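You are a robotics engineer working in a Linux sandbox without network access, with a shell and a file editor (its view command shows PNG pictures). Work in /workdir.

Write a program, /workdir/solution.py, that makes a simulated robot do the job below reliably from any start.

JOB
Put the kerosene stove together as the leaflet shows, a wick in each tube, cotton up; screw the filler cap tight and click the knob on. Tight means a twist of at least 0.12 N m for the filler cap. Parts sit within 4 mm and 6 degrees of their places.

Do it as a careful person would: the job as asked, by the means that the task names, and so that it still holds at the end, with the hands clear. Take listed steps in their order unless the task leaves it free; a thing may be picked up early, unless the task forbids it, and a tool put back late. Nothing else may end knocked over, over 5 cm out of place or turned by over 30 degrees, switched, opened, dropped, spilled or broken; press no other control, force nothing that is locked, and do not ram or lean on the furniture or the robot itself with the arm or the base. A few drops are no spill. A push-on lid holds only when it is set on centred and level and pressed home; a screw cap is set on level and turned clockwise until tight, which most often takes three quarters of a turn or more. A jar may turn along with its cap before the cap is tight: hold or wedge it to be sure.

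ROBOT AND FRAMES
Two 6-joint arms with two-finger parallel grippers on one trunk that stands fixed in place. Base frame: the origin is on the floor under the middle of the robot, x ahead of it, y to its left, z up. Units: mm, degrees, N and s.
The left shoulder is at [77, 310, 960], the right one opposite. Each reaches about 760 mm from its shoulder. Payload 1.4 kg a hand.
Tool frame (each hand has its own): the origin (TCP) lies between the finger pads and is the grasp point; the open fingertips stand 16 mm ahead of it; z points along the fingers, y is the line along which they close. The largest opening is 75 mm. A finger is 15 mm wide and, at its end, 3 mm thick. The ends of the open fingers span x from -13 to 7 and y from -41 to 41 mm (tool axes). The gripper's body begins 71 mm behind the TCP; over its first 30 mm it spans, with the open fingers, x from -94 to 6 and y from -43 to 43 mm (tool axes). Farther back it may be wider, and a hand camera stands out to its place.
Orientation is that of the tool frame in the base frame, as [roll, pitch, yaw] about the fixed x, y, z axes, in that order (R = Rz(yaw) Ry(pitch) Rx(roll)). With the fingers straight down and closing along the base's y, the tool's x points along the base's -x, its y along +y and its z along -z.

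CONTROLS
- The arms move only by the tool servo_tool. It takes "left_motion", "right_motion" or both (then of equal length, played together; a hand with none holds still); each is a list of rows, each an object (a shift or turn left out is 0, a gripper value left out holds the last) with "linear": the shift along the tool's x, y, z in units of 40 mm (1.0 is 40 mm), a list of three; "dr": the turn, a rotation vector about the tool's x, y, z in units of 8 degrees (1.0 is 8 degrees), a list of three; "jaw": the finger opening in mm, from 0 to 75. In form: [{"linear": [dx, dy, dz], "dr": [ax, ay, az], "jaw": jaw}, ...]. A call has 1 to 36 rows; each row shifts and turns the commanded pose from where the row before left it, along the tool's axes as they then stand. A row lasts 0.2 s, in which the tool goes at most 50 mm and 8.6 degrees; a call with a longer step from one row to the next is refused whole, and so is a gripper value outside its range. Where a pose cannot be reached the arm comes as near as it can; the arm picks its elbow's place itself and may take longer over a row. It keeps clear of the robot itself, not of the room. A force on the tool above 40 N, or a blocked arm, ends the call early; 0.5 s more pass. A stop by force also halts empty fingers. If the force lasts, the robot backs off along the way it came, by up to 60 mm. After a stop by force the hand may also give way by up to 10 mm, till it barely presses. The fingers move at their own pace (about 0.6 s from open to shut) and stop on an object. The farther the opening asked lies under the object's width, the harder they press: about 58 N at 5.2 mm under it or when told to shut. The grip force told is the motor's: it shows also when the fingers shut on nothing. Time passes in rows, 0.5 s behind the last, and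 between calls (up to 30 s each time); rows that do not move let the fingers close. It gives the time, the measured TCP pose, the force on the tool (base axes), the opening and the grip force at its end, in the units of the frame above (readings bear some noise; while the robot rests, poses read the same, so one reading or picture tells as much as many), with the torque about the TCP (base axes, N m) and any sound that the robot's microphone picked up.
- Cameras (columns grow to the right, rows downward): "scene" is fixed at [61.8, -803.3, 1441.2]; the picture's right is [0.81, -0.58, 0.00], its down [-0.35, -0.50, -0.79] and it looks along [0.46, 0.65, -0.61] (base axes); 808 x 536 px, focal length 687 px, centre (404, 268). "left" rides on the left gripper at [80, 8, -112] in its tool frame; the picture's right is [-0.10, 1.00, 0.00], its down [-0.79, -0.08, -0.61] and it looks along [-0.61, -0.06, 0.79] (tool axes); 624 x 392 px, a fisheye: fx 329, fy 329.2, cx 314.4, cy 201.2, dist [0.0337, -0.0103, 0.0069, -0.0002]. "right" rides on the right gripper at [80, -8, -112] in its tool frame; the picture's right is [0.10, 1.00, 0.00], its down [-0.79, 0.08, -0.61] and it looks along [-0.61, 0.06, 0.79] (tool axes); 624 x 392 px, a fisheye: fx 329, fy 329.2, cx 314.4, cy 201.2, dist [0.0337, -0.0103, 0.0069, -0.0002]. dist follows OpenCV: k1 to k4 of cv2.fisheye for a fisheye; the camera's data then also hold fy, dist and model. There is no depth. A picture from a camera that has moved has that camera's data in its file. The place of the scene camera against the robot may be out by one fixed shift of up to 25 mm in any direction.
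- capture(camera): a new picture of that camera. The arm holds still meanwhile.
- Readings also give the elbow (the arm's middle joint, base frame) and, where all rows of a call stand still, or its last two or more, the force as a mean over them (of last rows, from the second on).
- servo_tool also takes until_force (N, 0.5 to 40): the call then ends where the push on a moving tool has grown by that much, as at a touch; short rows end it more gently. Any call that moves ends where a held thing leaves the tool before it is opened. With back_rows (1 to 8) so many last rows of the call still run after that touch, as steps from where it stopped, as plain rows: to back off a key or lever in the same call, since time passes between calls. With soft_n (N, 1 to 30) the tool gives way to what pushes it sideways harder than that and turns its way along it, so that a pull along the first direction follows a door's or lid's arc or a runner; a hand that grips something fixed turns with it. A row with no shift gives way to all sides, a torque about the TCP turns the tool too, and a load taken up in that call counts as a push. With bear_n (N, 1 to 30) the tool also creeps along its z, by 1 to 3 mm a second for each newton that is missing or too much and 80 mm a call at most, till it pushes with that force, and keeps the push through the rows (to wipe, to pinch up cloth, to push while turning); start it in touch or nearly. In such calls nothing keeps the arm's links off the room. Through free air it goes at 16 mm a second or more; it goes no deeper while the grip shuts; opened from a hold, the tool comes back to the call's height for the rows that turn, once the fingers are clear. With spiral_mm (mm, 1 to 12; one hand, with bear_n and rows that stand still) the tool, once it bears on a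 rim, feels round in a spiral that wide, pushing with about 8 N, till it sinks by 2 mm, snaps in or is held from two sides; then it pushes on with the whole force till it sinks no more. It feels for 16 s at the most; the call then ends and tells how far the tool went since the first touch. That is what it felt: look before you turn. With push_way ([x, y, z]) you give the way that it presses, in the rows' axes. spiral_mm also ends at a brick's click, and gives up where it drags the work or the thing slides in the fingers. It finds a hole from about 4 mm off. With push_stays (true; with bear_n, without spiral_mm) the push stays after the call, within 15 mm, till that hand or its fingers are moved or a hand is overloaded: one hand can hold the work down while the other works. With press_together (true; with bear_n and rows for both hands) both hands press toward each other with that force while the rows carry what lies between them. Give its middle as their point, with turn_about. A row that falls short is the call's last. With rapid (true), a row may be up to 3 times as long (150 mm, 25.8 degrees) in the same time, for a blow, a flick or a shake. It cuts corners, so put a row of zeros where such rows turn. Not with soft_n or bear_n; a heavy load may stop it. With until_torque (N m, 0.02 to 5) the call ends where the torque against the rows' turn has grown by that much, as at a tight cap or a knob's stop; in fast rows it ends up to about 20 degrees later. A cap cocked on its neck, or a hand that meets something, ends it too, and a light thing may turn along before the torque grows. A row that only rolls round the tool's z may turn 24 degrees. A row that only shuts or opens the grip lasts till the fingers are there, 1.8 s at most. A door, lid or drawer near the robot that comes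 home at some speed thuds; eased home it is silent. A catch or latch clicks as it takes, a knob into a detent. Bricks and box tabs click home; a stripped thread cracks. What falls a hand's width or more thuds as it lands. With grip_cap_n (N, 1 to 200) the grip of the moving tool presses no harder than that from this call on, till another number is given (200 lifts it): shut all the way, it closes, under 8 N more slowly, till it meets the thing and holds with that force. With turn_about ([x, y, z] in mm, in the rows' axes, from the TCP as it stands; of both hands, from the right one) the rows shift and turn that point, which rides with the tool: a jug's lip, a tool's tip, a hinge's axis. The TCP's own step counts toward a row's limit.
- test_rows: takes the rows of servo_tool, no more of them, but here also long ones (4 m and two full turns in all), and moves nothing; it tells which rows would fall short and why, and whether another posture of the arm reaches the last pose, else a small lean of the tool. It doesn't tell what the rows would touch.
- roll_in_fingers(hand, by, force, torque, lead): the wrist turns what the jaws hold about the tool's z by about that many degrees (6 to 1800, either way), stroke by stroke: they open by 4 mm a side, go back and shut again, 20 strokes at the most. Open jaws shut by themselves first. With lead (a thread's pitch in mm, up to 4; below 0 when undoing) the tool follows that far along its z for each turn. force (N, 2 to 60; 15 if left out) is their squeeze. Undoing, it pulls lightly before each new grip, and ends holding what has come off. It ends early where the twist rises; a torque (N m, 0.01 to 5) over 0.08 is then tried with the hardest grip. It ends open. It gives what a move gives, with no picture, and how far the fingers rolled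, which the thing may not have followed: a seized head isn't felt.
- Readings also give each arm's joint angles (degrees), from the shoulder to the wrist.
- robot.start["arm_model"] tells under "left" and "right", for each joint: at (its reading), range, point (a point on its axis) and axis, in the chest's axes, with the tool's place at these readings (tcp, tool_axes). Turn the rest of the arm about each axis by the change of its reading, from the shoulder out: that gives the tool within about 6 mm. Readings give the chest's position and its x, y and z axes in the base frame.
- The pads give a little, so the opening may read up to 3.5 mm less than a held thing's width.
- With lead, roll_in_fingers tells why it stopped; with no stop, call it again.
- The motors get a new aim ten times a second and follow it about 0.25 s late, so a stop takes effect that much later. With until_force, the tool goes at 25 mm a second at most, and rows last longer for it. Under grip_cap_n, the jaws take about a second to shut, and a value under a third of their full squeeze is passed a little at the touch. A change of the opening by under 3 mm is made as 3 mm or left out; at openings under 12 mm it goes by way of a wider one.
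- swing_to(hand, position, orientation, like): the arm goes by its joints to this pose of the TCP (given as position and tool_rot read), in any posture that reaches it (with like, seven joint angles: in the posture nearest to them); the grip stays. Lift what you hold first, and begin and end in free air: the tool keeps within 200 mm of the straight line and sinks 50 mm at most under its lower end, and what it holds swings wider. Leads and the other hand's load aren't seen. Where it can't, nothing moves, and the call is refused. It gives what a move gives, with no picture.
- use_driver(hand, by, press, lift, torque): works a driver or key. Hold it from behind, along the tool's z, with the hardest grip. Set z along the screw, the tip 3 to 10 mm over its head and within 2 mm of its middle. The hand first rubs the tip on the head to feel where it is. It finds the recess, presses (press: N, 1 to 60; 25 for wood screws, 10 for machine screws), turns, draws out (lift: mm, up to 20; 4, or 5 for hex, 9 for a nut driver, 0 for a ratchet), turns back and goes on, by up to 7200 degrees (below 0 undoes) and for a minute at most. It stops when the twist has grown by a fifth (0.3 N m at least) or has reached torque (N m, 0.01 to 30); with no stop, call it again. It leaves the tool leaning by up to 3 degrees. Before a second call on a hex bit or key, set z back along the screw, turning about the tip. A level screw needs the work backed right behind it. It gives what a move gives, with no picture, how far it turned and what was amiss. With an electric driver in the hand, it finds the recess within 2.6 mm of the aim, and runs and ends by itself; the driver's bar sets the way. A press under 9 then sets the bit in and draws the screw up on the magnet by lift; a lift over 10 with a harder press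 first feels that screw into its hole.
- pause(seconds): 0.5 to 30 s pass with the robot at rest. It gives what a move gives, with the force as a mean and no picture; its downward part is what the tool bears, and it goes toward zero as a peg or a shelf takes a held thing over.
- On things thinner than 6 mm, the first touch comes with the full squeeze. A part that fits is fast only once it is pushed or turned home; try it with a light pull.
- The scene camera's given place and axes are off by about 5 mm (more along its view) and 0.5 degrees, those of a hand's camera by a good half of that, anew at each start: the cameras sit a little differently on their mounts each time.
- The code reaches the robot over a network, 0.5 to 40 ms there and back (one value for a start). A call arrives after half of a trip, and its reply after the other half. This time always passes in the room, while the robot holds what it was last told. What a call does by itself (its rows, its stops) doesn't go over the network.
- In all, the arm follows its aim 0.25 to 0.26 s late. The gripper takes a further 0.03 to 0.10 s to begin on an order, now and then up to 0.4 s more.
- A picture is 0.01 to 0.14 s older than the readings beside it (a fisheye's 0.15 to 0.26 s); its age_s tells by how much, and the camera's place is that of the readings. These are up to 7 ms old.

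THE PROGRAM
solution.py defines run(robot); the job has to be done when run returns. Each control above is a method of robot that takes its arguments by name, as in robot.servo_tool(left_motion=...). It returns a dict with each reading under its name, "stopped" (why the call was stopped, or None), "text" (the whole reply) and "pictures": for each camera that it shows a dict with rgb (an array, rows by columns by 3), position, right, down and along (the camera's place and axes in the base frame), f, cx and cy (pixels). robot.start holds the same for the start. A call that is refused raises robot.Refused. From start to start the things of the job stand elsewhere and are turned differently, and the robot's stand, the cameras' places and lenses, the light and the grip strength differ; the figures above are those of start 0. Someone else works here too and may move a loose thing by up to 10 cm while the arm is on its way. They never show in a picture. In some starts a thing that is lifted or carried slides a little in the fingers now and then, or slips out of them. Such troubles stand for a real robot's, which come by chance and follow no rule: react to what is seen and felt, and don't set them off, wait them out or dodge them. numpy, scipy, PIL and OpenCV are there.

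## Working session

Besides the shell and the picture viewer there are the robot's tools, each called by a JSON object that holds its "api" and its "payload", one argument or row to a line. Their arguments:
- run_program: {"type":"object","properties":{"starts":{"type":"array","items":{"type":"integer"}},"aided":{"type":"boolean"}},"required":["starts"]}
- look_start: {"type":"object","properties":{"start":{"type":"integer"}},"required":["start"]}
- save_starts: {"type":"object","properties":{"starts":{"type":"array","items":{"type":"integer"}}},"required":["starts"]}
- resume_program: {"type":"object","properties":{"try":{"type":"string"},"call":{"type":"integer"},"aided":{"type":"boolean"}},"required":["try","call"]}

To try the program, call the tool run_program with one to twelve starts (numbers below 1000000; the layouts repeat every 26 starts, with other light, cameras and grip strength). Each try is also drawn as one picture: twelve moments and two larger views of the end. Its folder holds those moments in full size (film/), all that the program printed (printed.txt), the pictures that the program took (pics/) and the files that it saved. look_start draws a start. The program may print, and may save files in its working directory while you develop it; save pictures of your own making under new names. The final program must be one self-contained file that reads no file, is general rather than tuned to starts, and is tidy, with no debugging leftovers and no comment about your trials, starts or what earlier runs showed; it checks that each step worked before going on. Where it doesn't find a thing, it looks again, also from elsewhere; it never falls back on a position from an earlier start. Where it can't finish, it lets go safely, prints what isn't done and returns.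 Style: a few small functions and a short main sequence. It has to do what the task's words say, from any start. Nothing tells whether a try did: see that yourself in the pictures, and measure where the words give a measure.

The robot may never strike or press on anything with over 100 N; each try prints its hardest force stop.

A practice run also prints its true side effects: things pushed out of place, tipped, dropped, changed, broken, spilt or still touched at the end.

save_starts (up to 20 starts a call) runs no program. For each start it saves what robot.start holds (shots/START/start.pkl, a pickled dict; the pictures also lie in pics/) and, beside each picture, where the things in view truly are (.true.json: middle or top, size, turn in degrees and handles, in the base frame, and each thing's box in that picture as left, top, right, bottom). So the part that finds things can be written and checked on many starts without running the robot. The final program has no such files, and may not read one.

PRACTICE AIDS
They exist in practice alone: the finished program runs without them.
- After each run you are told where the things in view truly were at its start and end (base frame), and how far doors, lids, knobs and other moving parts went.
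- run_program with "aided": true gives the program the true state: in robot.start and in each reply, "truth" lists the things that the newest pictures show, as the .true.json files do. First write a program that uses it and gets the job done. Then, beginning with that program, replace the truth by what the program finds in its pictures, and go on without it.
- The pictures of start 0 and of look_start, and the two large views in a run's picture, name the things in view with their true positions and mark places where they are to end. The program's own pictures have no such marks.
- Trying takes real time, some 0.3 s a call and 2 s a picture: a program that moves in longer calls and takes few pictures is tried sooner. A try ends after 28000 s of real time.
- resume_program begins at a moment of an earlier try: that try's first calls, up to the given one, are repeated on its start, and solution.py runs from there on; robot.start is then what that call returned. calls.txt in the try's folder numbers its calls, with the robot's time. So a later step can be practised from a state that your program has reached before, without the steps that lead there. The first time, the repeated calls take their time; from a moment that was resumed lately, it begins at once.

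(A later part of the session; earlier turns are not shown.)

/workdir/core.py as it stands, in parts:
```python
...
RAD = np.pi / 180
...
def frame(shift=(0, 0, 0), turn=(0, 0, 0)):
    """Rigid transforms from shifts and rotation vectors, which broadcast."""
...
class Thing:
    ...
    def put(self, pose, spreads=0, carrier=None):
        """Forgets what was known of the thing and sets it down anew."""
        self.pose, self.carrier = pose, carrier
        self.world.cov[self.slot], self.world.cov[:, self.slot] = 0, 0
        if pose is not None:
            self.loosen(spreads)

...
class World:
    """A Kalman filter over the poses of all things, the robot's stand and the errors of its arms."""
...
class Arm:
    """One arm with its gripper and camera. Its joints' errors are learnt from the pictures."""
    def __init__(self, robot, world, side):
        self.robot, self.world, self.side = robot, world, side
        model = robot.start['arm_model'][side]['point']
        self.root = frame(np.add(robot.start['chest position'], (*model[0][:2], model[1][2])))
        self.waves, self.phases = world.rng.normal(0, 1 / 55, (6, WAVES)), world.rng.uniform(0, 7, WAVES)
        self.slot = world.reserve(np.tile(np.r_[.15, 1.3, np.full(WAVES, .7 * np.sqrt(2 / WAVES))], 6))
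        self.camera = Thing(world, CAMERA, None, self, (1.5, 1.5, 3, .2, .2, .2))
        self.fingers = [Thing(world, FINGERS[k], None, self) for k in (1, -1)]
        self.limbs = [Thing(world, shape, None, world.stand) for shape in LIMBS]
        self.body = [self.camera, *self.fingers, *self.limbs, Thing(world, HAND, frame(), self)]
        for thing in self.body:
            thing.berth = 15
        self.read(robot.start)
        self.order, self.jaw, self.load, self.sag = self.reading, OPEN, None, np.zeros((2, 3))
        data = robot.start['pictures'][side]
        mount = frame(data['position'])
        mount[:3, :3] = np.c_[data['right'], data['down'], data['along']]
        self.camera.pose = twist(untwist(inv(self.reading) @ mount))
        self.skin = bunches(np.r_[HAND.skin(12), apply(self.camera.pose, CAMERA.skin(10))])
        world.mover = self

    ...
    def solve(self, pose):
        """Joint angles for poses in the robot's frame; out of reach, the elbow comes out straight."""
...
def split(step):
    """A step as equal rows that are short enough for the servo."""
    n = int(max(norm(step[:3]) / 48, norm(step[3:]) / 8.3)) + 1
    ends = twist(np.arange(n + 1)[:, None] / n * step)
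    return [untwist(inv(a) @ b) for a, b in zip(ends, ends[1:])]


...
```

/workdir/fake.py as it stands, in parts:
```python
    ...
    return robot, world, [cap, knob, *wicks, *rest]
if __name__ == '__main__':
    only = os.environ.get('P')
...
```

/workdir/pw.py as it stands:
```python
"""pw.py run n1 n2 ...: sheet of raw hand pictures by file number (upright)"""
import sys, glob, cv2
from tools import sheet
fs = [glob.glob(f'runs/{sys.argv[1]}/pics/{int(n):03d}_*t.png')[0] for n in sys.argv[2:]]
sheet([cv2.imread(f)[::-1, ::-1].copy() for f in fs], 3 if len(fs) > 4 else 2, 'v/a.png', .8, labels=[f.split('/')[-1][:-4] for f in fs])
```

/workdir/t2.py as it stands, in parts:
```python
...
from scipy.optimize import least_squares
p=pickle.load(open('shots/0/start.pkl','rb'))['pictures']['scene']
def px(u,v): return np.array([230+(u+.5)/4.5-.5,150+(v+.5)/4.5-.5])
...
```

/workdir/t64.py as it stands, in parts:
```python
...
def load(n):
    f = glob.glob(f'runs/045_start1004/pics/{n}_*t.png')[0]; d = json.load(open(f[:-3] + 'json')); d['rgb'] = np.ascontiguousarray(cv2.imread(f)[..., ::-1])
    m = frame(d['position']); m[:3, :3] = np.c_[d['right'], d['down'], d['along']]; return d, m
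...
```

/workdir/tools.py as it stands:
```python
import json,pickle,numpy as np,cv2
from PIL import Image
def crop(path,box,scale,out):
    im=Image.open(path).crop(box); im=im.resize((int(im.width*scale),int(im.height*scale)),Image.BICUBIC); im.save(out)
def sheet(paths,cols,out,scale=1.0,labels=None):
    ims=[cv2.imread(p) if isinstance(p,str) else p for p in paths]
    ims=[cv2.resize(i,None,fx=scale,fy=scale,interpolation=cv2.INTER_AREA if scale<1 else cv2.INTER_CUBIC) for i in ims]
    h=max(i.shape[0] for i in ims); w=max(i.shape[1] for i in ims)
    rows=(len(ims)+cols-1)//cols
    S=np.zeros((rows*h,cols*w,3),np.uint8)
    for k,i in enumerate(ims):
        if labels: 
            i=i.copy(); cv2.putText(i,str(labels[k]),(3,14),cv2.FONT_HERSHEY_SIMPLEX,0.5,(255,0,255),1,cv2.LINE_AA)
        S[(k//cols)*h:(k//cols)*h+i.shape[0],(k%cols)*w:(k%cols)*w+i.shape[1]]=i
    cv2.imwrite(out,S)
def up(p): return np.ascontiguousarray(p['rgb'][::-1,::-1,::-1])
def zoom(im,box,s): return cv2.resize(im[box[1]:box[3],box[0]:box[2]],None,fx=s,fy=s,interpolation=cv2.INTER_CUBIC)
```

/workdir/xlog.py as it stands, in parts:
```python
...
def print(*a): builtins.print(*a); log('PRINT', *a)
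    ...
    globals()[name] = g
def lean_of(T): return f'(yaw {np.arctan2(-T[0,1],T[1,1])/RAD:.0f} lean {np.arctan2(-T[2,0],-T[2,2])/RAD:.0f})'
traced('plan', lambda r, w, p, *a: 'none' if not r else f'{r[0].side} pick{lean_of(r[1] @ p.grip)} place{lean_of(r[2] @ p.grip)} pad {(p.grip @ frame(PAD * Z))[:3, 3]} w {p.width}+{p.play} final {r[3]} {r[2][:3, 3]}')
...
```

{"api": "run_program", "payload": {
  "starts": [1008,1009,1010,1011,1012,1013,1014,1015],
  "aided": false
}}

```text
start 1008: the program ran to its end; ended at 2303 s after 868 calls; force stops 0; side effects: none; picture: runs/047_start1008/film.png
truly, at the start (base frame, mm): stove wick middle [375.0, 305.0, 778.0], turned -90.0 degrees; stove wick middle [375.0, 267.0, 778.0], turned -90.0 degrees; stove wick middle [375.0, 229.0, 778.0], turned -90.0 degrees; stove wick middle [375.0, 191.0, 778.0], turned -90.0 degrees; stove wick middle [375.0, 153.0, 778.0], turned -90.0 degrees; stove wick middle [375.0, 115.0, 778.0], turned -90.0 degrees; stove wick middle [375.0, 77.0, 778.0], turned -90.0 degrees; stove wick middle [375.0, 39.0, 778.0], turned -90.0 degrees; inner burner sleeve middle [565.0, -409.0, 796.0], turned 59.0 degrees; outer burner sleeve middle [349.0, -342.0, 800.0], turned 80.0 degrees; heat shield middle [516.0, -248.0, 808.0], turned -73.0 degrees; flame spreader middle [334.0, -198.0, 766.0], turned -159.0 degrees; pan support middle [570.0, 222.0, 765.0], turned -84.0 degrees; filler cap middle [329.0, -48.0, 761.0], turned 122.0 degrees; lever knob middle [337.0, -119.0, 763.0], turned 147.0 degrees; cream work board middle [490.0, -30.0, 753.0], turned -90.0 degrees
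truly, at the end (base frame, mm): stove wick middle [519.0, -67.0, 853.0], turned 179.0 degrees; stove wick middle [571.0, -15.0, 853.0], turned -130.0 degrees; inner burner sleeve middle [534.0, -31.0, 871.0], turned 110.0 degrees; outer burner sleeve middle [534.0, -30.0, 875.0], turned -178.0 degrees; heat shield middle [533.0, -31.0, 883.0], turned -20.0 degrees; flame spreader middle [534.0, -32.0, 921.0], turned 172.0 degrees; pan support middle [534.0, -30.0, 960.0], turned -90.0 degrees; filler cap middle [444.0, -2.0, 845.0], turned 131.0 degrees; lever knob middle [426.0, -86.0, 832.0], turned -130.0 degrees

start 1009: the program ran to its end; ended at 3622 s after 1281 calls; force stops 0; side effects: none; picture: runs/047_start1009/film.png
truly, at the start (base frame, mm): stove wick middle [325.0, 205.0, 778.0], turned -90.0 degrees; stove wick middle [325.0, 167.0, 778.0], turned -90.0 degrees; stove wick middle [325.0, 129.0, 778.0], turned -90.0 degrees; stove wick middle [325.0, 91.0, 778.0], turned -90.0 degrees; stove wick middle [325.0, 53.0, 778.0], turned -90.0 degrees; stove wick middle [325.0, 15.0, 778.0], turned -90.0 degrees; stove wick middle [325.0, -23.0, 778.0], turned -90.0 degrees; stove wick middle [325.0, -61.0, 778.0], turned -90.0 degrees; inner burner sleeve middle [498.0, -486.0, 796.0], turned -74.0 degrees; outer burner sleeve middle [296.0, -453.0, 800.0], turned -13.0 degrees; heat shield middle [515.0, -350.0, 808.0], turned -90.0 degrees; flame spreader middle [305.0, -332.0, 766.0], turned -83.0 degrees; pan support middle [490.0, 199.0, 765.0], turned 180.0 degrees; filler cap middle [399.0, -418.0, 761.0], turned 75.0 degrees; lever knob middle [385.0, -300.0, 763.0], turned 149.0 degrees; stove tank middle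 [483.0, -130.0, 855.0], turned -90.0 degrees
truly, at the end (base frame, mm): stove wick middle [500.0, -167.0, 853.0], turned -138.0 degrees; stove wick middle [499.0, -93.0, 853.0], turned -129.0 degrees; inner burner sleeve middle [482.0, -131.0, 871.0], turned -44.0 degrees; outer burner sleeve middle [486.0, -129.0, 875.0], turned 68.0 degrees; heat shield middle [373.0, -290.0, 821.0], turned -57.0 degrees; flame spreader middle [482.0, -131.0, 921.0], turned -83.0 degrees; pan support middle [490.0, 199.0, 765.0], turned 180.0 degrees; filler cap middle [395.0, -102.0, 845.0], turned 135.0 degrees; lever knob middle [376.0, -186.0, 832.0], turned 129.0 degrees; chai holder middle [380.0, 690.0, 749.0], turned -90.0 degrees
the right arm was stopped: stopped in row 9 (right hand): the held thing left the tool; the commanded pose is now the measured one; trying again
the heat shield is not to be seen; trying again
the heat shield is not to be seen; trying again
the heat shield is not to be seen; trying again
the heat shield is not to be seen; trying again
the heat shield is not to be seen; trying again
the heat shield is not to be seen; trying again
the heat shield is not to be seen; trying again
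the heat shield is not to be seen; trying again
the heat shield is not to be seen; trying again
the heat shield is not to be seen; trying again
the heat shield is not to be seen; trying again
gave up on the heat shield. Not done: heat shield, pan support

start 1010: the program ran to its end; ended at 2635 s after 991 calls; force stops 0; side effects: none; picture: runs/047_start1010/film.png
truly, at the start (base frame, mm): stove wick middle [425.0, 255.0, 778.0], turned -90.0 degrees; stove wick middle [425.0, 217.0, 778.0], turned -90.0 degrees; stove wick middle [425.0, 179.0, 778.0], turned -90.0 degrees; stove wick middle [425.0, 141.0, 778.0], turned -90.0 degrees; stove wick middle [425.0, 103.0, 778.0], turned -90.0 degrees; stove wick middle [425.0, 65.0, 778.0], turned -90.0 degrees; stove wick middle [425.0, 27.0, 778.0], turned -90.0 degrees; stove wick middle [425.0, -11.0, 778.0], turned -90.0 degrees; inner burner sleeve middle [593.0, -573.0, 769.0], turned -173.0 degrees; outer burner sleeve middle [455.0, -365.0, 800.0], turned -90.0 degrees; heat shield middle [665.0, -315.0, 808.0], turned 139.0 degrees; flame spreader middle [470.0, -245.0, 766.0], turned -90.0 degrees; pan support middle [552.0, 250.0, 765.0], turned -178.0 degrees; filler cap middle [414.0, -135.0, 761.0], turned -179.0 degrees; lever knob middle [351.0, -347.0, 751.0], turned 33.0 degrees; cream work board middle [540.0, -80.0, 753.0], turned -90.0 degrees
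truly, at the end (base frame, mm): stove wick middle [513.0, -16.0, 853.0], turned -137.0 degrees; stove wick middle [531.0, 8.0, 853.0], turned -157.0 degrees; stove wick middle [517.0, -46.0, 853.0], turned 145.0 degrees; stove wick middle [561.0, 12.0, 853.0], turned -142.0 degrees; stove wick middle [541.0, -65.0, 853.0], turned -179.0 degrees; stove wick middle [586.0, -6.0, 853.0], turned -158.0 degrees; stove wick middle [571.0, -61.0, 853.0], turned -167.0 degrees; stove wick middle [590.0, -36.0, 853.0], turned -168.0 degrees; inner burner sleeve middle [533.0, -389.0, 796.0], turned -93.0 degrees; outer burner sleeve middle [457.0, -361.0, 800.0], turned -96.0 degrees; heat shield middle [665.0, -315.0, 808.0], turned 139.0 degrees; flame spreader middle [470.0, -245.0, 766.0], turned -90.0 degrees; pan support middle [552.0, 250.0, 765.0], turned -178.0 degrees; filler cap middle [497.0, 51.0, 845.0], turned 114.0 degrees; lever knob middle [431.0, -5.0, 832.0], turned -117.0 degrees
the inner sleeve cannot be lined up; trying again
the inner sleeve cannot be lined up; trying again
the inner sleeve cannot be lined up; trying again
the inner sleeve cannot be lined up; trying again
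the inner sleeve cannot be lined up; trying again
the inner sleeve cannot be lined up; trying again
the inner sleeve cannot be lined up; trying again
the inner sleeve cannot be lined up; trying again
the inner sleeve cannot be lined up; trying again
the inner sleeve cannot be lined up; trying again
the right arm was stopped: stopped in row 5 (right hand): the held thing left the tool; the commanded pose is now the measured one; trying again
the inner sleeve sits badly in the hand; trying again
gave up on the inner sleeve. Not done: inner sleeve, flame spreader, outer sleeve, heat shield, pan support

start 1011: the program ran to its end; ended at 2007 s after 763 calls; force stops 0; side effects: none; picture: runs/047_start1011/film.png
truly, at the start (base frame, mm): stove wick middle [325.0, 155.0, 778.0], turned -90.0 degrees; stove wick middle [325.0, 117.0, 778.0], turned -90.0 degrees; stove wick middle [325.0, 79.0, 778.0], turned -90.0 degrees; stove wick middle [325.0, 41.0, 778.0], turned -90.0 degrees; stove wick middle [325.0, 3.0, 778.0], turned -90.0 degrees; stove wick middle [325.0, -35.0, 778.0], turned -90.0 degrees; stove wick middle [325.0, -73.0, 778.0], turned -90.0 degrees; stove wick middle [325.0, -111.0, 778.0], turned -90.0 degrees; inner burner sleeve middle [495.0, -569.0, 796.0], turned 162.0 degrees; outer burner sleeve middle [294.0, -475.0, 800.0], turned 19.0 degrees; heat shield middle [573.0, -406.0, 808.0], turned -120.0 degrees; flame spreader middle [409.0, -354.0, 766.0], turned 2.0 degrees; pan support middle [490.0, 108.0, 765.0], turned 127.0 degrees; filler cap middle [281.0, -95.0, 761.0], turned -24.0 degrees; lever knob middle [327.0, -239.0, 763.0], turned 127.0 degrees; stove tank middle [483.0, -180.0, 855.0],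 turned -90.0 degrees
truly, at the end (base frame, mm): stove wick middle [498.0, -144.0, 853.0], turned -129.0 degrees; inner burner sleeve middle [483.0, -181.0, 871.0], turned -167.0 degrees; outer burner sleeve middle [482.0, -181.0, 875.0], turned 109.0 degrees; heat shield middle [484.0, -180.0, 883.0], turned -118.0 degrees; flame spreader middle [484.0, -181.0, 921.0], turned 22.0 degrees; pan support middle [484.0, -181.0, 960.0], turned 151.0 degrees; filler cap middle [394.0, -153.0, 845.0], turned -93.0 degrees; lever knob middle [376.0, -238.0, 832.0], turned -124.0 degrees; chai holder middle [380.0, 640.0, 749.0], turned -90.0 degrees; enamel tumbler middle [545.0, 535.0, 778.0], turned -90.0 degrees

start 1012: the program ran to its end; ended at 1052 s after 252 calls; force stops 0; side effects: none; picture: runs/047_start1012/film.png
truly, at the start (base frame, mm): stove wick middle [325.0, 255.0, 778.0], turned -90.0 degrees; stove wick middle [325.0, 217.0, 778.0], turned -90.0 degrees; stove wick middle [325.0, 179.0, 778.0], turned -90.0 degrees; stove wick middle [325.0, 141.0, 778.0], turned -90.0 degrees; stove wick middle [325.0, 103.0, 778.0], turned -90.0 degrees; stove wick middle [325.0, 65.0, 778.0], turned -90.0 degrees; stove wick middle [325.0, 27.0, 778.0], turned -90.0 degrees; stove wick middle [325.0, -11.0, 778.0], turned -90.0 degrees; inner burner sleeve middle [514.0, -565.0, 769.0], turned 6.0 degrees; outer burner sleeve middle [388.0, -462.0, 800.0], turned 18.0 degrees; heat shield middle [584.0, -330.0, 808.0], turned -79.0 degrees; flame spreader middle [307.0, -149.0, 766.0], turned 171.0 degrees; pan support middle [450.0, 236.0, 765.0], turned 91.0 degrees; filler cap middle [258.0, 7.0, 755.0], turned 114.0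 degrees; lever knob middle [246.0, -74.0, 754.0], turned 176.0 degrees; stove tank middle [483.0, -80.0, 855.0], turned -90.0 degrees
truly, at the end (base frame, mm): stove wick middle [325.0, 255.0, 778.0], turned -90.0 degrees; stove wick middle [325.0, 217.0, 778.0], turned -90.0 degrees; stove wick middle [325.0, 179.0, 778.0], turned -90.0 degrees; stove wick middle [325.0, 141.0, 778.0], turned -90.0 degrees; stove wick middle [325.0, 103.0, 778.0], turned -90.0 degrees; stove wick middle [325.0, 65.0, 778.0], turned -90.0 degrees; stove wick middle [325.0, 27.0, 778.0], turned -90.0 degrees; stove wick middle [325.0, -11.0, 778.0], turned -90.0 degrees; inner burner sleeve middle [514.0, -565.0, 769.0], turned 6.0 degrees; outer burner sleeve middle [388.0, -462.0, 800.0], turned 18.0 degrees; heat shield middle [584.0, -330.0, 808.0], turned -79.0 degrees; flame spreader middle [307.0, -149.0, 766.0], turned 171.0 degrees; pan support middle [450.0, 236.0, 765.0], turned 91.0 degrees; filler cap middle [395.0, -51.0, 845.0], turned -34.0 degrees; lever knob middle [246.0, -74.0, 754.0], turned 176.0 degrees
the knob is not where it was; trying again
the right arm was stopped: out of reach; trying again
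the knob is not where it was; trying again
the knob lies the other way round; trying again
the knob lies the other way round; trying again
the right arm was stopped: out of reach; trying again
the knob lies the other way round; trying again
the knob lies the other way round; trying again
the knob lies the other way round; trying again
the knob lies the other way round; trying again
the knob lies the other way round; trying again
the knob lies the other way round; trying again
gave up on the knob. Not done: knob, wick 1, wick 2, wick 3, wick 4, wick 5, wick 6, wick 7, wick 8, inner sleeve, flame spreader, outer sleeve, heat shield, pan support

start 1013: the program ran to its end; ended at 2023 s after 761 calls; force stops 0; side effects: none; picture: runs/047_start1013/film.png
truly, at the start (base frame, mm): stove wick middle [275.0, 205.0, 778.0], turned -90.0 degrees; stove wick middle [275.0, 167.0, 778.0], turned -90.0 degrees; stove wick middle [275.0, 129.0, 778.0], turned -90.0 degrees; stove wick middle [275.0, 91.0, 778.0], turned -90.0 degrees; stove wick middle [275.0, 53.0, 778.0], turned -90.0 degrees; stove wick middle [275.0, 15.0, 778.0], turned -90.0 degrees; stove wick middle [275.0, -23.0, 778.0], turned -90.0 degrees; stove wick middle [275.0, -61.0, 778.0], turned -90.0 degrees; inner burner sleeve middle [433.0, -611.0, 769.0], turned 1.0 degrees; outer burner sleeve middle [282.0, -483.0, 800.0], turned -27.0 degrees; heat shield middle [484.0, -402.0, 808.0], turned 15.0 degrees; flame spreader middle [320.0, -295.0, 766.0], turned -90.0 degrees; pan support middle [424.0, 107.0, 765.0], turned 1.0 degrees; filler cap middle [233.0, 48.0, 761.0], turned 169.0 degrees; lever knob middle [245.0, -103.0, 763.0], turned 86.0 degrees; stove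 tank middle [433.0, -130.0, 855.0], turned -90.0 degrees
truly, at the end (base frame, mm): inner burner sleeve middle [434.0, -130.0, 871.0], turned 106.0 degrees; outer burner sleeve middle [433.0, -131.0, 875.0], turned 65.0 degrees; heat shield middle [435.0, -129.0, 883.0], turned 79.0 degrees; flame spreader middle [434.0, -130.0, 921.0], turned -80.0 degrees; pan support middle [435.0, -129.0, 960.0], turned 30.0 degrees; filler cap middle [345.0, -101.0, 845.0], turned 59.0 degrees; lever knob middle [326.0, -185.0, 832.0], turned -112.0 degrees
the inner sleeve is not where it was; trying again

start 1014: the program ran to its end; ended at 1901 s after 727 calls; force stops 0; side effects: none; picture: runs/047_start1014/film.png
truly, at the start (base frame, mm): stove wick middle [425.0, 205.0, 778.0], turned -90.0 degrees; stove wick middle [425.0, 167.0, 778.0], turned -90.0 degrees; stove wick middle [425.0, 129.0, 778.0], turned -90.0 degrees; stove wick middle [425.0, 91.0, 778.0], turned -90.0 degrees; stove wick middle [425.0, 53.0, 778.0], turned -90.0 degrees; stove wick middle [425.0, 15.0, 778.0], turned -90.0 degrees; stove wick middle [425.0, -23.0, 778.0], turned -90.0 degrees; stove wick middle [425.0, -61.0, 778.0], turned -90.0 degrees; inner burner sleeve middle [598.0, -541.0, 796.0], turned 82.0 degrees; outer burner sleeve middle [393.0, -440.0, 800.0], turned -47.0 degrees; heat shield middle [697.0, -401.0, 808.0], turned 84.0 degrees; flame spreader middle [393.0, -289.0, 766.0], turned -89.0 degrees; pan support middle [590.0, 125.0, 765.0], turned -90.0 degrees; filler cap middle [377.0, -50.0, 761.0], turned -49.0 degrees; lever knob middle [408.0, -106.0, 763.0], turned 103.0 degrees; cream work board middle [540.0, -130.0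, 753.0], turned -90.0 degrees
truly, at the end (base frame, mm): inner burner sleeve middle [585.0, -130.0, 871.0], turned -162.0 degrees; outer burner sleeve middle [584.0, -130.0, 875.0], turned 50.0 degrees; heat shield middle [585.0, -129.0, 883.0], turned 115.0 degrees; flame spreader middle [586.0, -131.0, 921.0], turned -49.0 degrees; pan support middle [585.0, -130.0, 960.0], turned -90.0 degrees; filler cap middle [496.0, -101.0, 845.0], turned -129.0 degrees; lever knob middle [476.0, -185.0, 832.0], turned -101.0 degrees
the right arm was stopped: stopped in row 6 (right hand): the held thing left the tool; the commanded pose is now the measured one; trying again

start 1015: the program ran to its end; ended at 2114 s after 776 calls; force stops 0; side effects: none; picture: runs/047_start1015/film.png
truly, at the start (base frame, mm): stove wick middle [325.0, 355.0, 778.0], turned -90.0 degrees; stove wick middle [325.0, 317.0, 778.0], turned -90.0 degrees; stove wick middle [325.0, 279.0, 778.0], turned -90.0 degrees; stove wick middle [325.0, 241.0, 778.0], turned -90.0 degrees; stove wick middle [325.0, 203.0, 778.0], turned -90.0 degrees; stove wick middle [325.0, 165.0, 778.0], turned -90.0 degrees; stove wick middle [325.0, 127.0, 778.0], turned -90.0 degrees; stove wick middle [325.0, 89.0, 778.0], turned -90.0 degrees; inner burner sleeve middle [470.0, -387.0, 796.0], turned -61.0 degrees; outer burner sleeve middle [302.0, -267.0, 800.0], turned 145.0 degrees; heat shield middle [519.0, -216.0, 808.0], turned 8.0 degrees; flame spreader middle [273.0, -78.0, 766.0], turned 5.0 degrees; pan support middle [470.0, 357.0, 765.0], turned -4.0 degrees; filler cap middle [297.0, 50.0, 761.0], turned 55.0 degrees; lever knob middle [272.0, 163.0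, 763.0], turned -6.0 degrees; stove tank middle [483.0, 20.0, 855.0], turned -90.0 degrees
truly, at the end (base frame, mm): stove wick middle [470.0, -16.0, 853.0], turned 161.0 degrees; inner burner sleeve middle [486.0, 20.0, 871.0], turned -11.0 degrees; outer burner sleeve middle [484.0, 20.0, 875.0], turned -106.0 degrees; heat shield middle [485.0, 20.0, 883.0], turned 69.0 degrees; flame spreader middle [486.0, 20.0, 921.0], turned 36.0 degrees; pan support middle [485.0, 20.0, 960.0], turned -90.0 degrees; filler cap middle [396.0, 50.0, 845.0], turned 84.0 degrees; lever knob middle [376.0, -35.0, 832.0], turned -170.0 degrees
```

```bash
cd /workdir; ls runs/047_start1009 runs/047_start1009/film; ls runs/047_start1009/pics | wc -l; ls runs/047_start1010/pics | wc -l; ls runs/047_start1012/pics | wc -l; head -5 runs/047_start1012/calls.txt | cut -c1-300
```

```text
runs/047_start1009:
calls.txt
film
film.png
pics
printed.txt
solution.py

runs/047_start1009/film:
00_0s.png
01_113s.png
02_209s.png
03_347s.png
04_555s.png
05_865s.png
06_1321s.png
07_1627s.png
08_2014s.png
09_2483s.png
10_3060s.png
11_3622s.png
926
574
118
1 2.2 s servo_tool
2 2.2 s capture
3 10.7 s servo_tool
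4 10.7 s capture
5 16.6 s capture
```

View /workdir/runs/047_start1009/film.png

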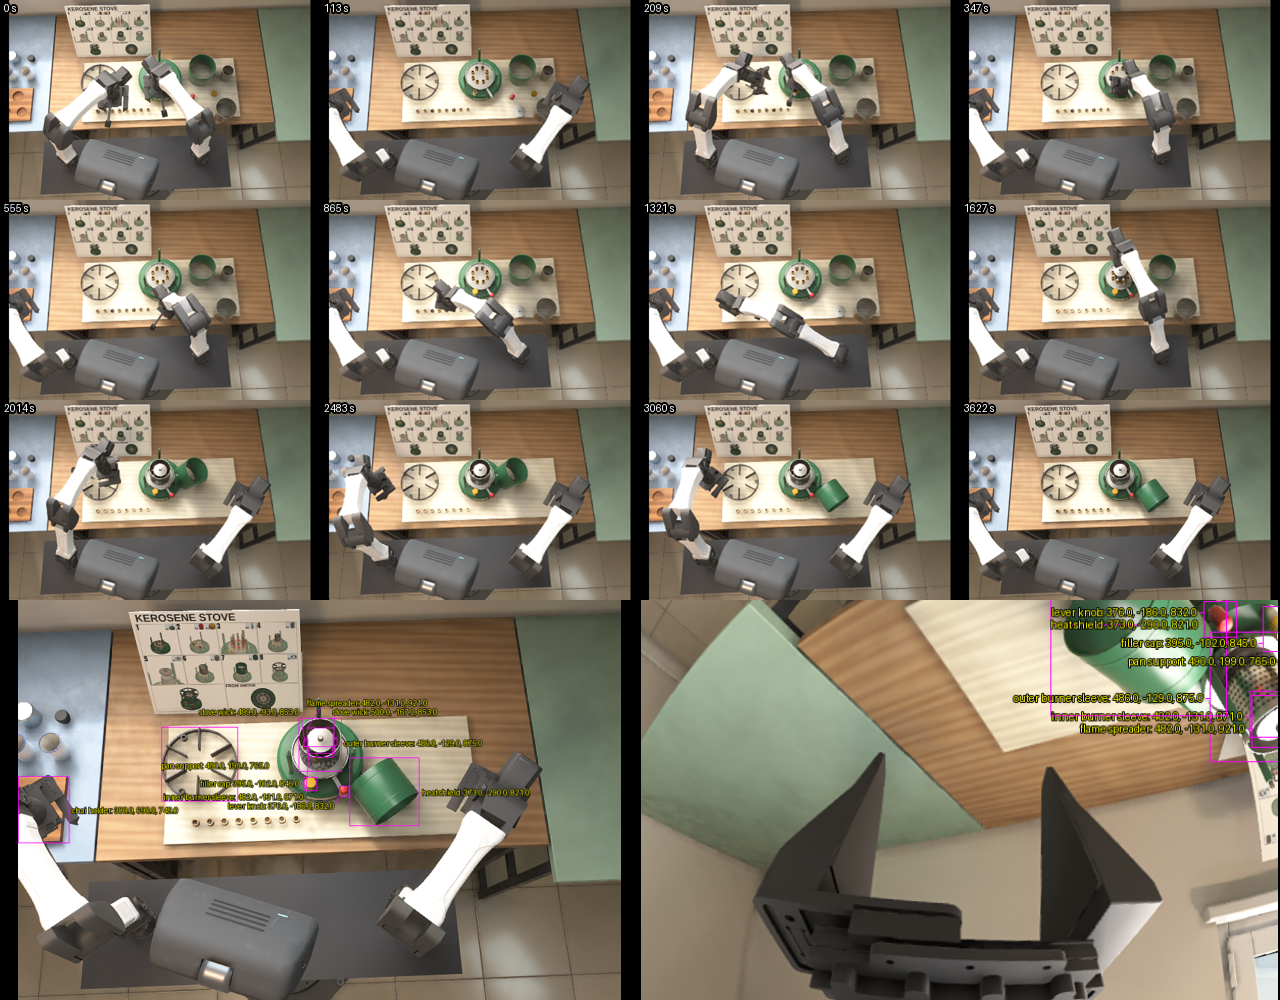

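View /workdir/runs/047_start1010/film.png

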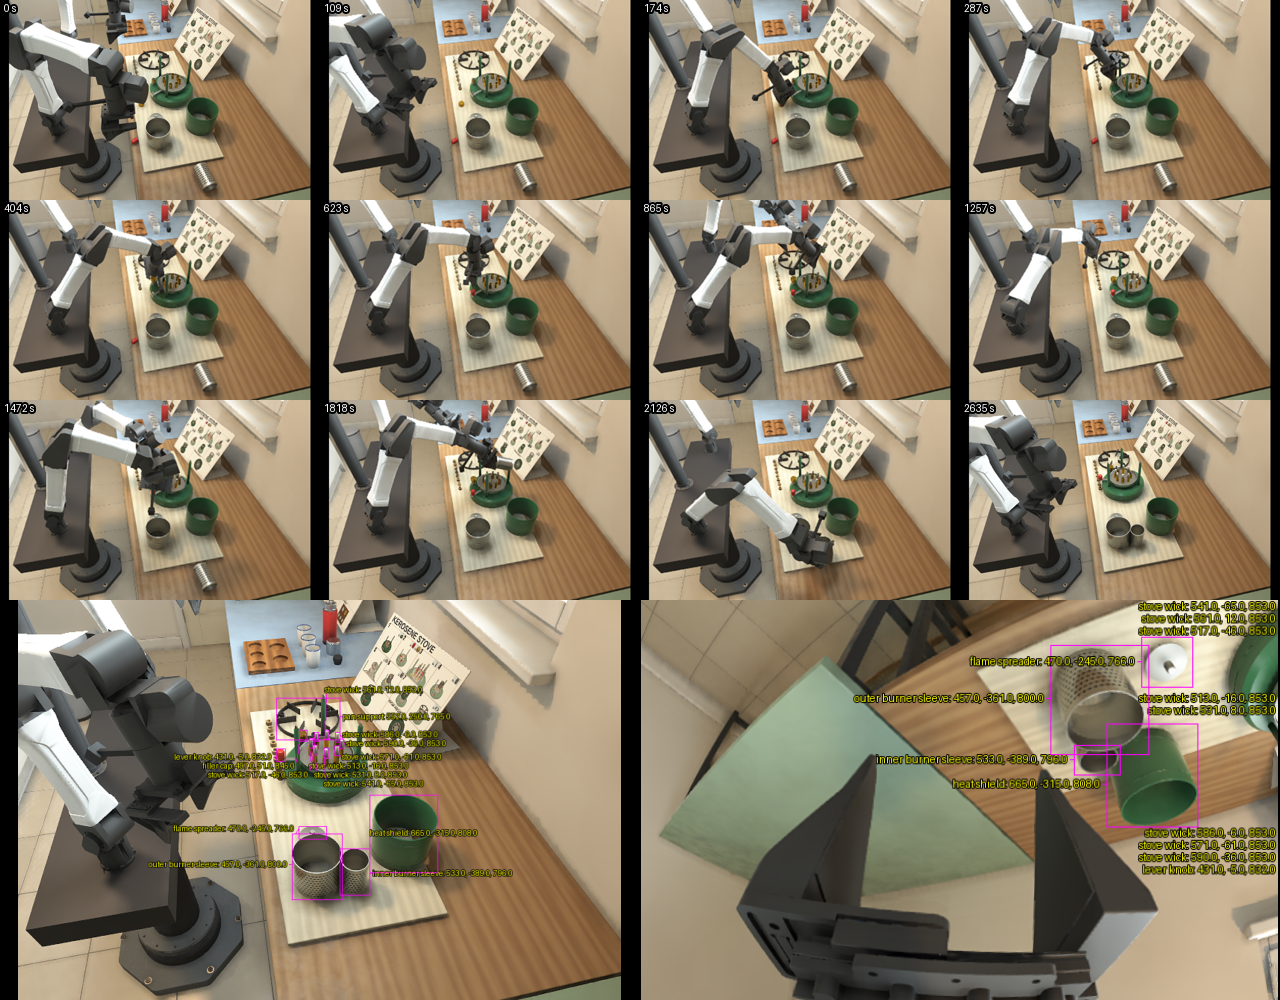

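View /workdir/runs/047_start1012/film.png

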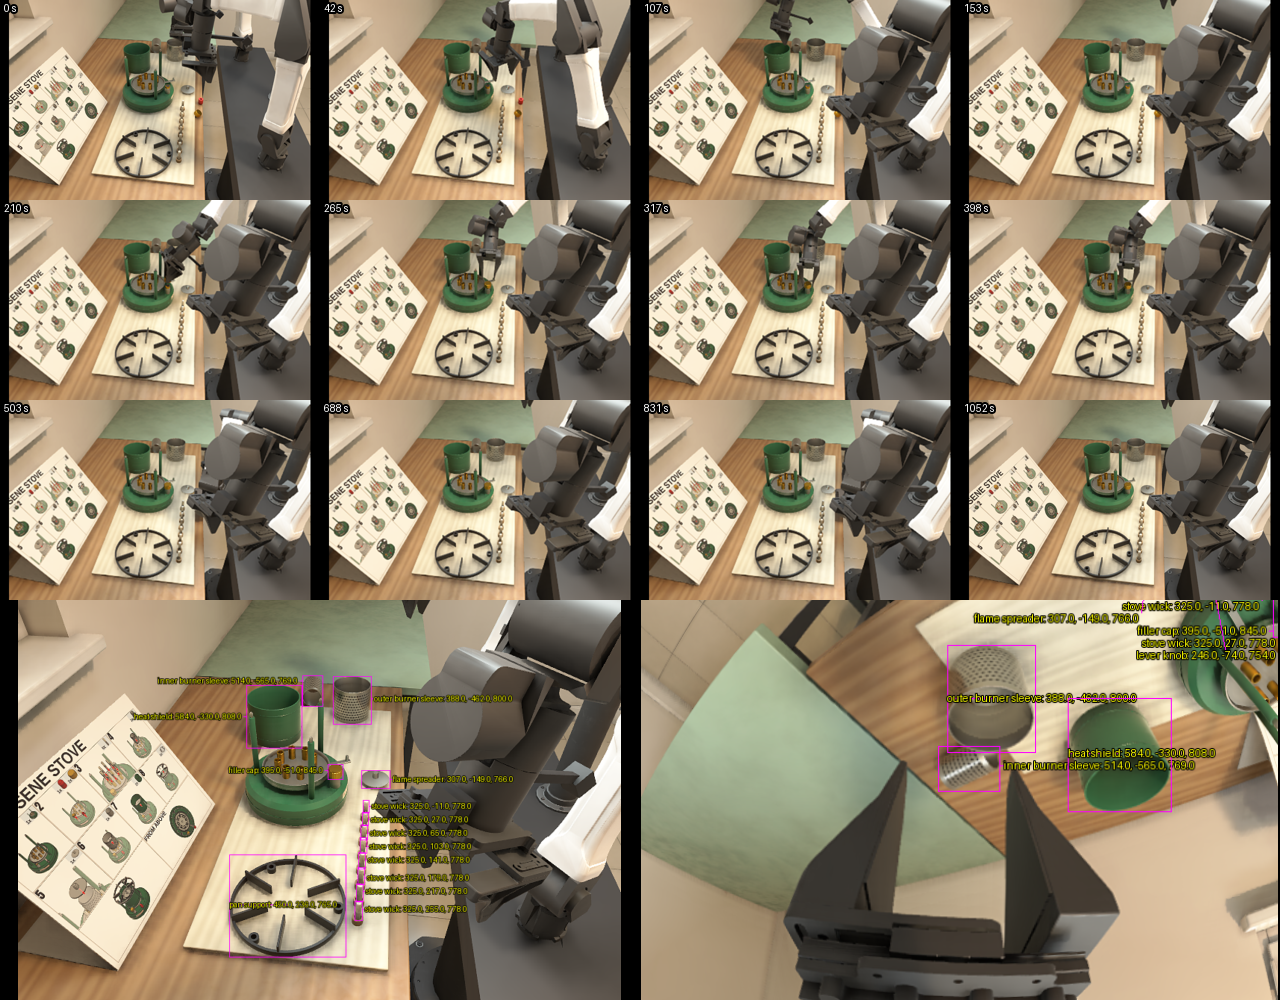

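```bash
cd /workdir && cat > t78.py <<'EOF'
"""t78.py run t0 t1: calls with picture file numbers in a time window"""
import sys, glob
run = sys.argv[1]; n = 1; out = []
fs = sorted(glob.glob(f'runs/{run}/pics/*_*t.png'), key=lambda f: int(f.split('/')[-1].split('_')[0]))
last = 0
for l in open(f'runs/{run}/calls.txt'):
    p = l.split(); t = float(p[1])
    if 'capture' in l: n += 1; tag = fs[n].split('/')[-1][:-4]
    else: tag = 's'
    if float(sys.argv[2]) <= t <= float(sys.argv[3]): out.append(f'c{p[0]}@{t:.0f}:{tag}')
print(' '.join(out))
EOF
python3 t78.py 047_start1010 1380 1830; ls runs/047_start1010/film
```

```text
c523@1381:s c524@1381:574_left c525@1384:s c526@1387:s c527@1390:s c528@1393:s c529@1393:579_left c530@1397:s c531@1398:s c532@1398:583_left c533@1407:s c534@1409:s c535@1416:s c536@1416:587_right c537@1416:588_left c538@1419:s c539@1422:s c540@1426:s c541@1429:s c542@1432:s c543@1432:594_right c544@1433:595_left c545@1438:s c546@1442:s c547@1445:s c548@1448:s c549@1448:600_right c550@1449:601_left c551@1453:s c552@1456:s c553@1456:604_right c554@1458:605_left c555@1462:s c556@1466:s c557@1469:s c558@1472:s c559@1472:611_right c560@1473:612_left c561@1477:s c562@1477:614_right c563@1478:615_left c564@1481:s c565@1483:s c566@1485:s c567@1485:619_right c568@1486:620_left c569@1493:s c570@1528:s c571@1529:s c572@1534:s c573@1534:625_right c574@1536:s c575@1539:s c576@1542:s c577@1542:629_right c578@1544:s c579@1547:s c580@1550:s c581@1550:634_right c582@1552:s c583@1555:s c584@1558:s c585@1560:s c586@1562:s c587@1562:640_right c588@1566:s c589@1566:642_right c590@1568:s c591@1572:s c592@1575:s c593@1578:s c594@1581:s c595@1581:648_right c596@1585:s c597@1588:s c598@1591:s c599@1595:s c600@1595:653_right c601@1598:s c602@1599:s c603@1601:s c604@1603:s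 c605@1636:s c606@1636:660_right c607@1638:s c608@1641:s c609@1644:s c610@1644:664_right c611@1647:s c612@1650:s c613@1653:s c614@1656:s c615@1659:s c616@1659:670_right c617@1662:s c618@1664:s c619@1664:673_right c620@1673:s c621@1673:675_right c622@1676:s c623@1679:s c624@1682:s c625@1682:679_right c626@1686:s c627@1689:s c628@1689:682_right c629@1692:s c630@1693:s c631@1695:s c632@1697:s c633@1702:s c634@1702:688_right c635@1704:s c636@1707:s c637@1710:s c638@1713:s c639@1716:s c640@1716:694_right c641@1719:s c642@1719:696_right c643@1721:s c644@1724:s c645@1726:s c646@1728:s c647@1728:702_right c648@1737:s c649@1743:s c650@1749:s c651@1749:706_left c652@1750:707_right c653@1752:s c654@1756:s c655@1759:s c656@1762:s c657@1765:s c658@1765:713_left c659@1766:714_right c660@1770:s c661@1773:s c662@1776:s c663@1779:s c664@1779:719_left c665@1780:720_right c666@1784:s c667@1787:s c668@1790:s c669@1794:s c670@1794:725_left c671@1794:726_right c672@1798:s c673@1802:s c674@1805:s c675@1808:s c676@1808:731_left c677@1809:732_right c678@1812:s c679@1815:s c680@1818:s c681@1821:s c682@1824:s c683@1824:739_left c684@1824:740_right c685@1829:s
00_0s.png
01_109s.png
02_174s.png
03_287s.png
04_404s.png
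05_623s.png
06_865s.png
07_1257s.png
08_1472s.png
09_1818s.png
10_2126s.png
11_2635s.png
```

```bash
cd /workdir && python3 pw.py 047_start1010 614 620 625 660 675 688 702 706 707
```

```text
(no output)
```

View /workdir/v/a.png

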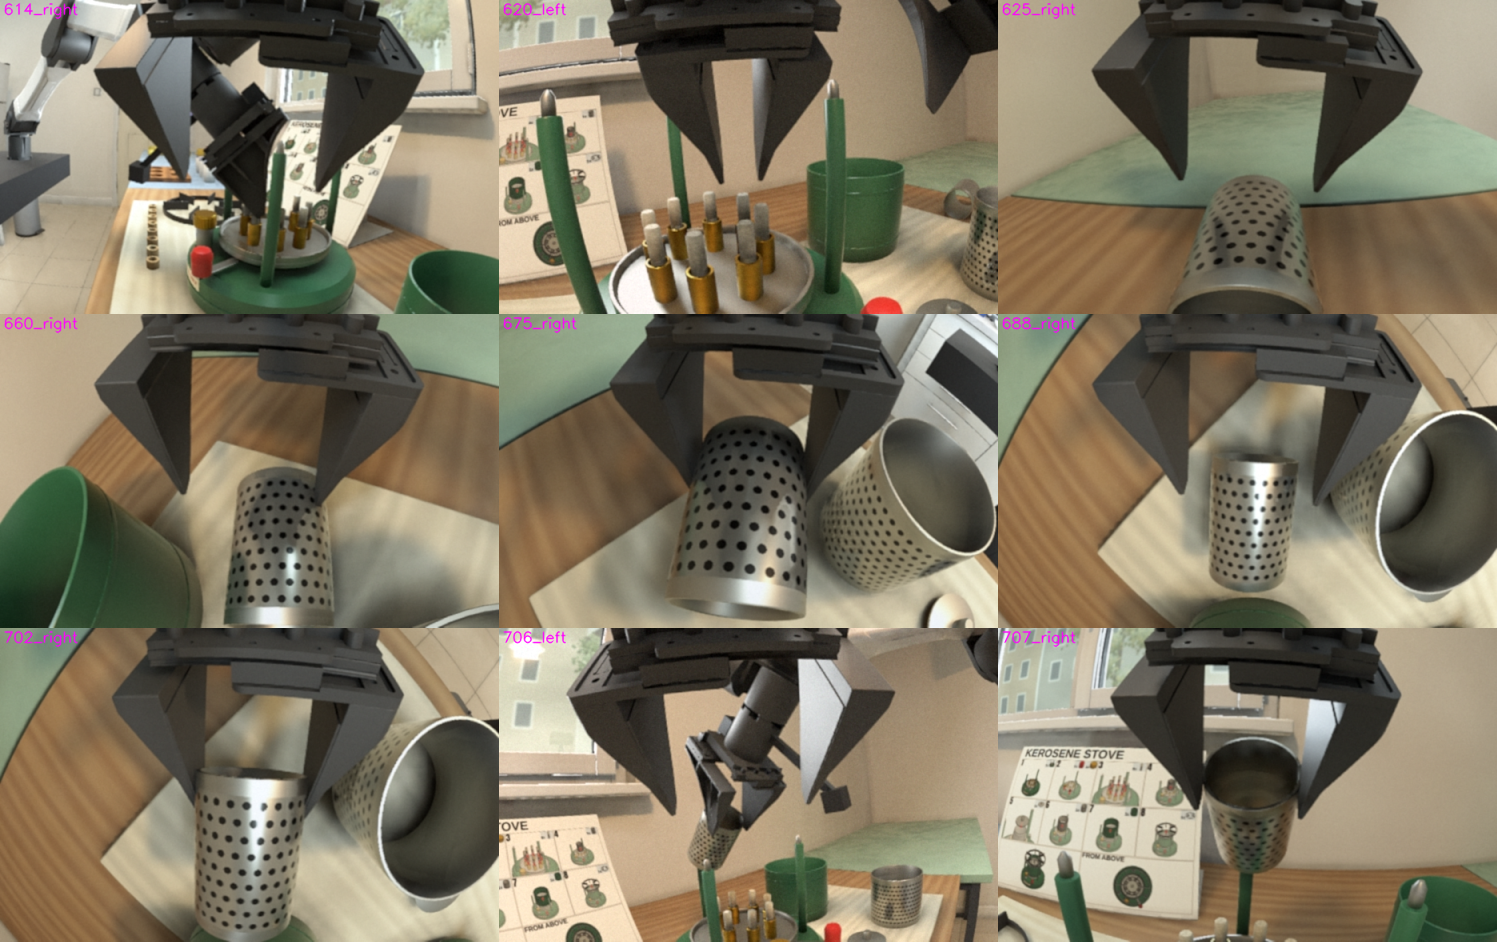

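```bash
cd /workdir && cat > t79.py <<'EOF'
import sys, json, glob, numpy as np, cv2
from core import *
np.set_printoptions(precision=1, suppress=True, linewidth=170)
class R_: 
    import pickle; start = pickle.load(open('shots/0/start.pkl', 'rb'))
w = World(); w.stand.put(frame()); A = {s: Arm(R_, w, s) for s in ('left', 'right')}
def cam(run, n):
    f = glob.glob(f'runs/{run}/pics/{int(n):03d}_*t.png')[0]; d = json.load(open(f[:-3] + 'json'))
    m = frame(d['position']); m[:3, :3] = np.c_[d['right'], d['down'], d['along']]
    d['rgb'] = np.ascontiguousarray(cv2.imread(f)[..., ::-1]); return d, m, f.split('_')[-1][:-4]
if __name__ == '__main__':
    for n in sys.argv[2:]:
        d, m, side = cam(sys.argv[1], n); a = A[side]; T = m @ inv(a.camera.pose)
        print(n, side, 'tool', T[:3, 3], f'yaw {np.arctan2(-T[0,1],T[1,1])/RAD:.0f} lean {np.arctan2(-T[2,0],-T[2,2])/RAD:.0f}', 'joints', a.solve(T))
EOF
python3 t79.py 047_start1010 619 620 625 642 648 660 673 675 682 688 696 702 706 707 713 714 720; python3 pw.py 047_start1010 642 648 653 670 673 679 682 694 696
```

```text
619 right tool [ 482.5 -242.7  950.7] yaw 69 lean 48 joints [ -4.3  20.7   2.8  47.4  44.9 -65.6]
620 left tool [544.6 -94.1 920.7] yaw -19 lean 46 joints [-41.8  55.4 -44.3  35.1  14.7 -17.7]
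625 right tool [ 592.9 -604.6  811.2] yaw -81 lean 34 joints [-26.7  73.5 -60.2  49.  -22.7  51.1]
642 right tool [ 591.7 -447.6  828.5] yaw -58 lean 34 joints [-11.1  55.4 -30.   40.8 -24.5  41.7]
648 right tool [ 590.8 -443.8  807.9] yaw -58 lean 33 joints [-10.8  56.6 -27.7  37.7 -24.3  41.9]
660 right tool [ 587.4 -437.   826.3] yaw -59 lean -0 joints [-22.4  73.4 -63.9  67.9  16.9  38.1]
673 right tool [ 582.7 -436.4  825.1] yaw -55 lean 0 joints [-22.5  72.6 -62.1  67.5  17.4  34.8]
675 right tool [ 541.6 -446.9  830.7] yaw -136 lean -3 joints [-23.7  67.7 -55.2  85.6   6.4 112. ]
682 right tool [ 532.5 -442.6  804.5] yaw -136 lean -2 joints [-23.4  67.  -48.   80.8   5.6 112. ]
688 right tool [ 526.5 -456.9  828.8] yaw -137 lean -46 joints [-36.1  49.1   0.9  27.4  45.1 105.2]
696 right tool [ 527.7 -454.   789.2] yaw -137 lean -46 joints [-35.6  54.    2.1  20.2  44.4 105.4]
702 right tool [ 530.4 -452.7  831. ] yaw -136 lean -46 joints [-35.3  48.8   0.8  27.   44.9 105.7]
706 left tool [ 424.2   47.6 1024.6] yaw -40 lean 57 joints [-32.2  -1.   22.1  11.8  -7.3   2.5]
707 right tool [591.5 -85.4 983.6] yaw 2 lean 45 joints [ 25.5  40.4 -32.5  39.4 -16.4  16.8]
713 left tool [ 424.    47.3 1024.3] yaw -40 lean 57 joints [-32.3  -0.9  22.1  11.8  -7.3   2.5]
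714 right tool [585.3 -82.4 960.6] yaw 2 lean 53 joints [ 27.2  33.1 -10.5  16.9 -20.2  14.7]
720 right tool [584.1 -80.  960. ] yaw 3 lean 53 joints [ 27.6  33.4 -11.   17.6 -20.4  14.5]
```

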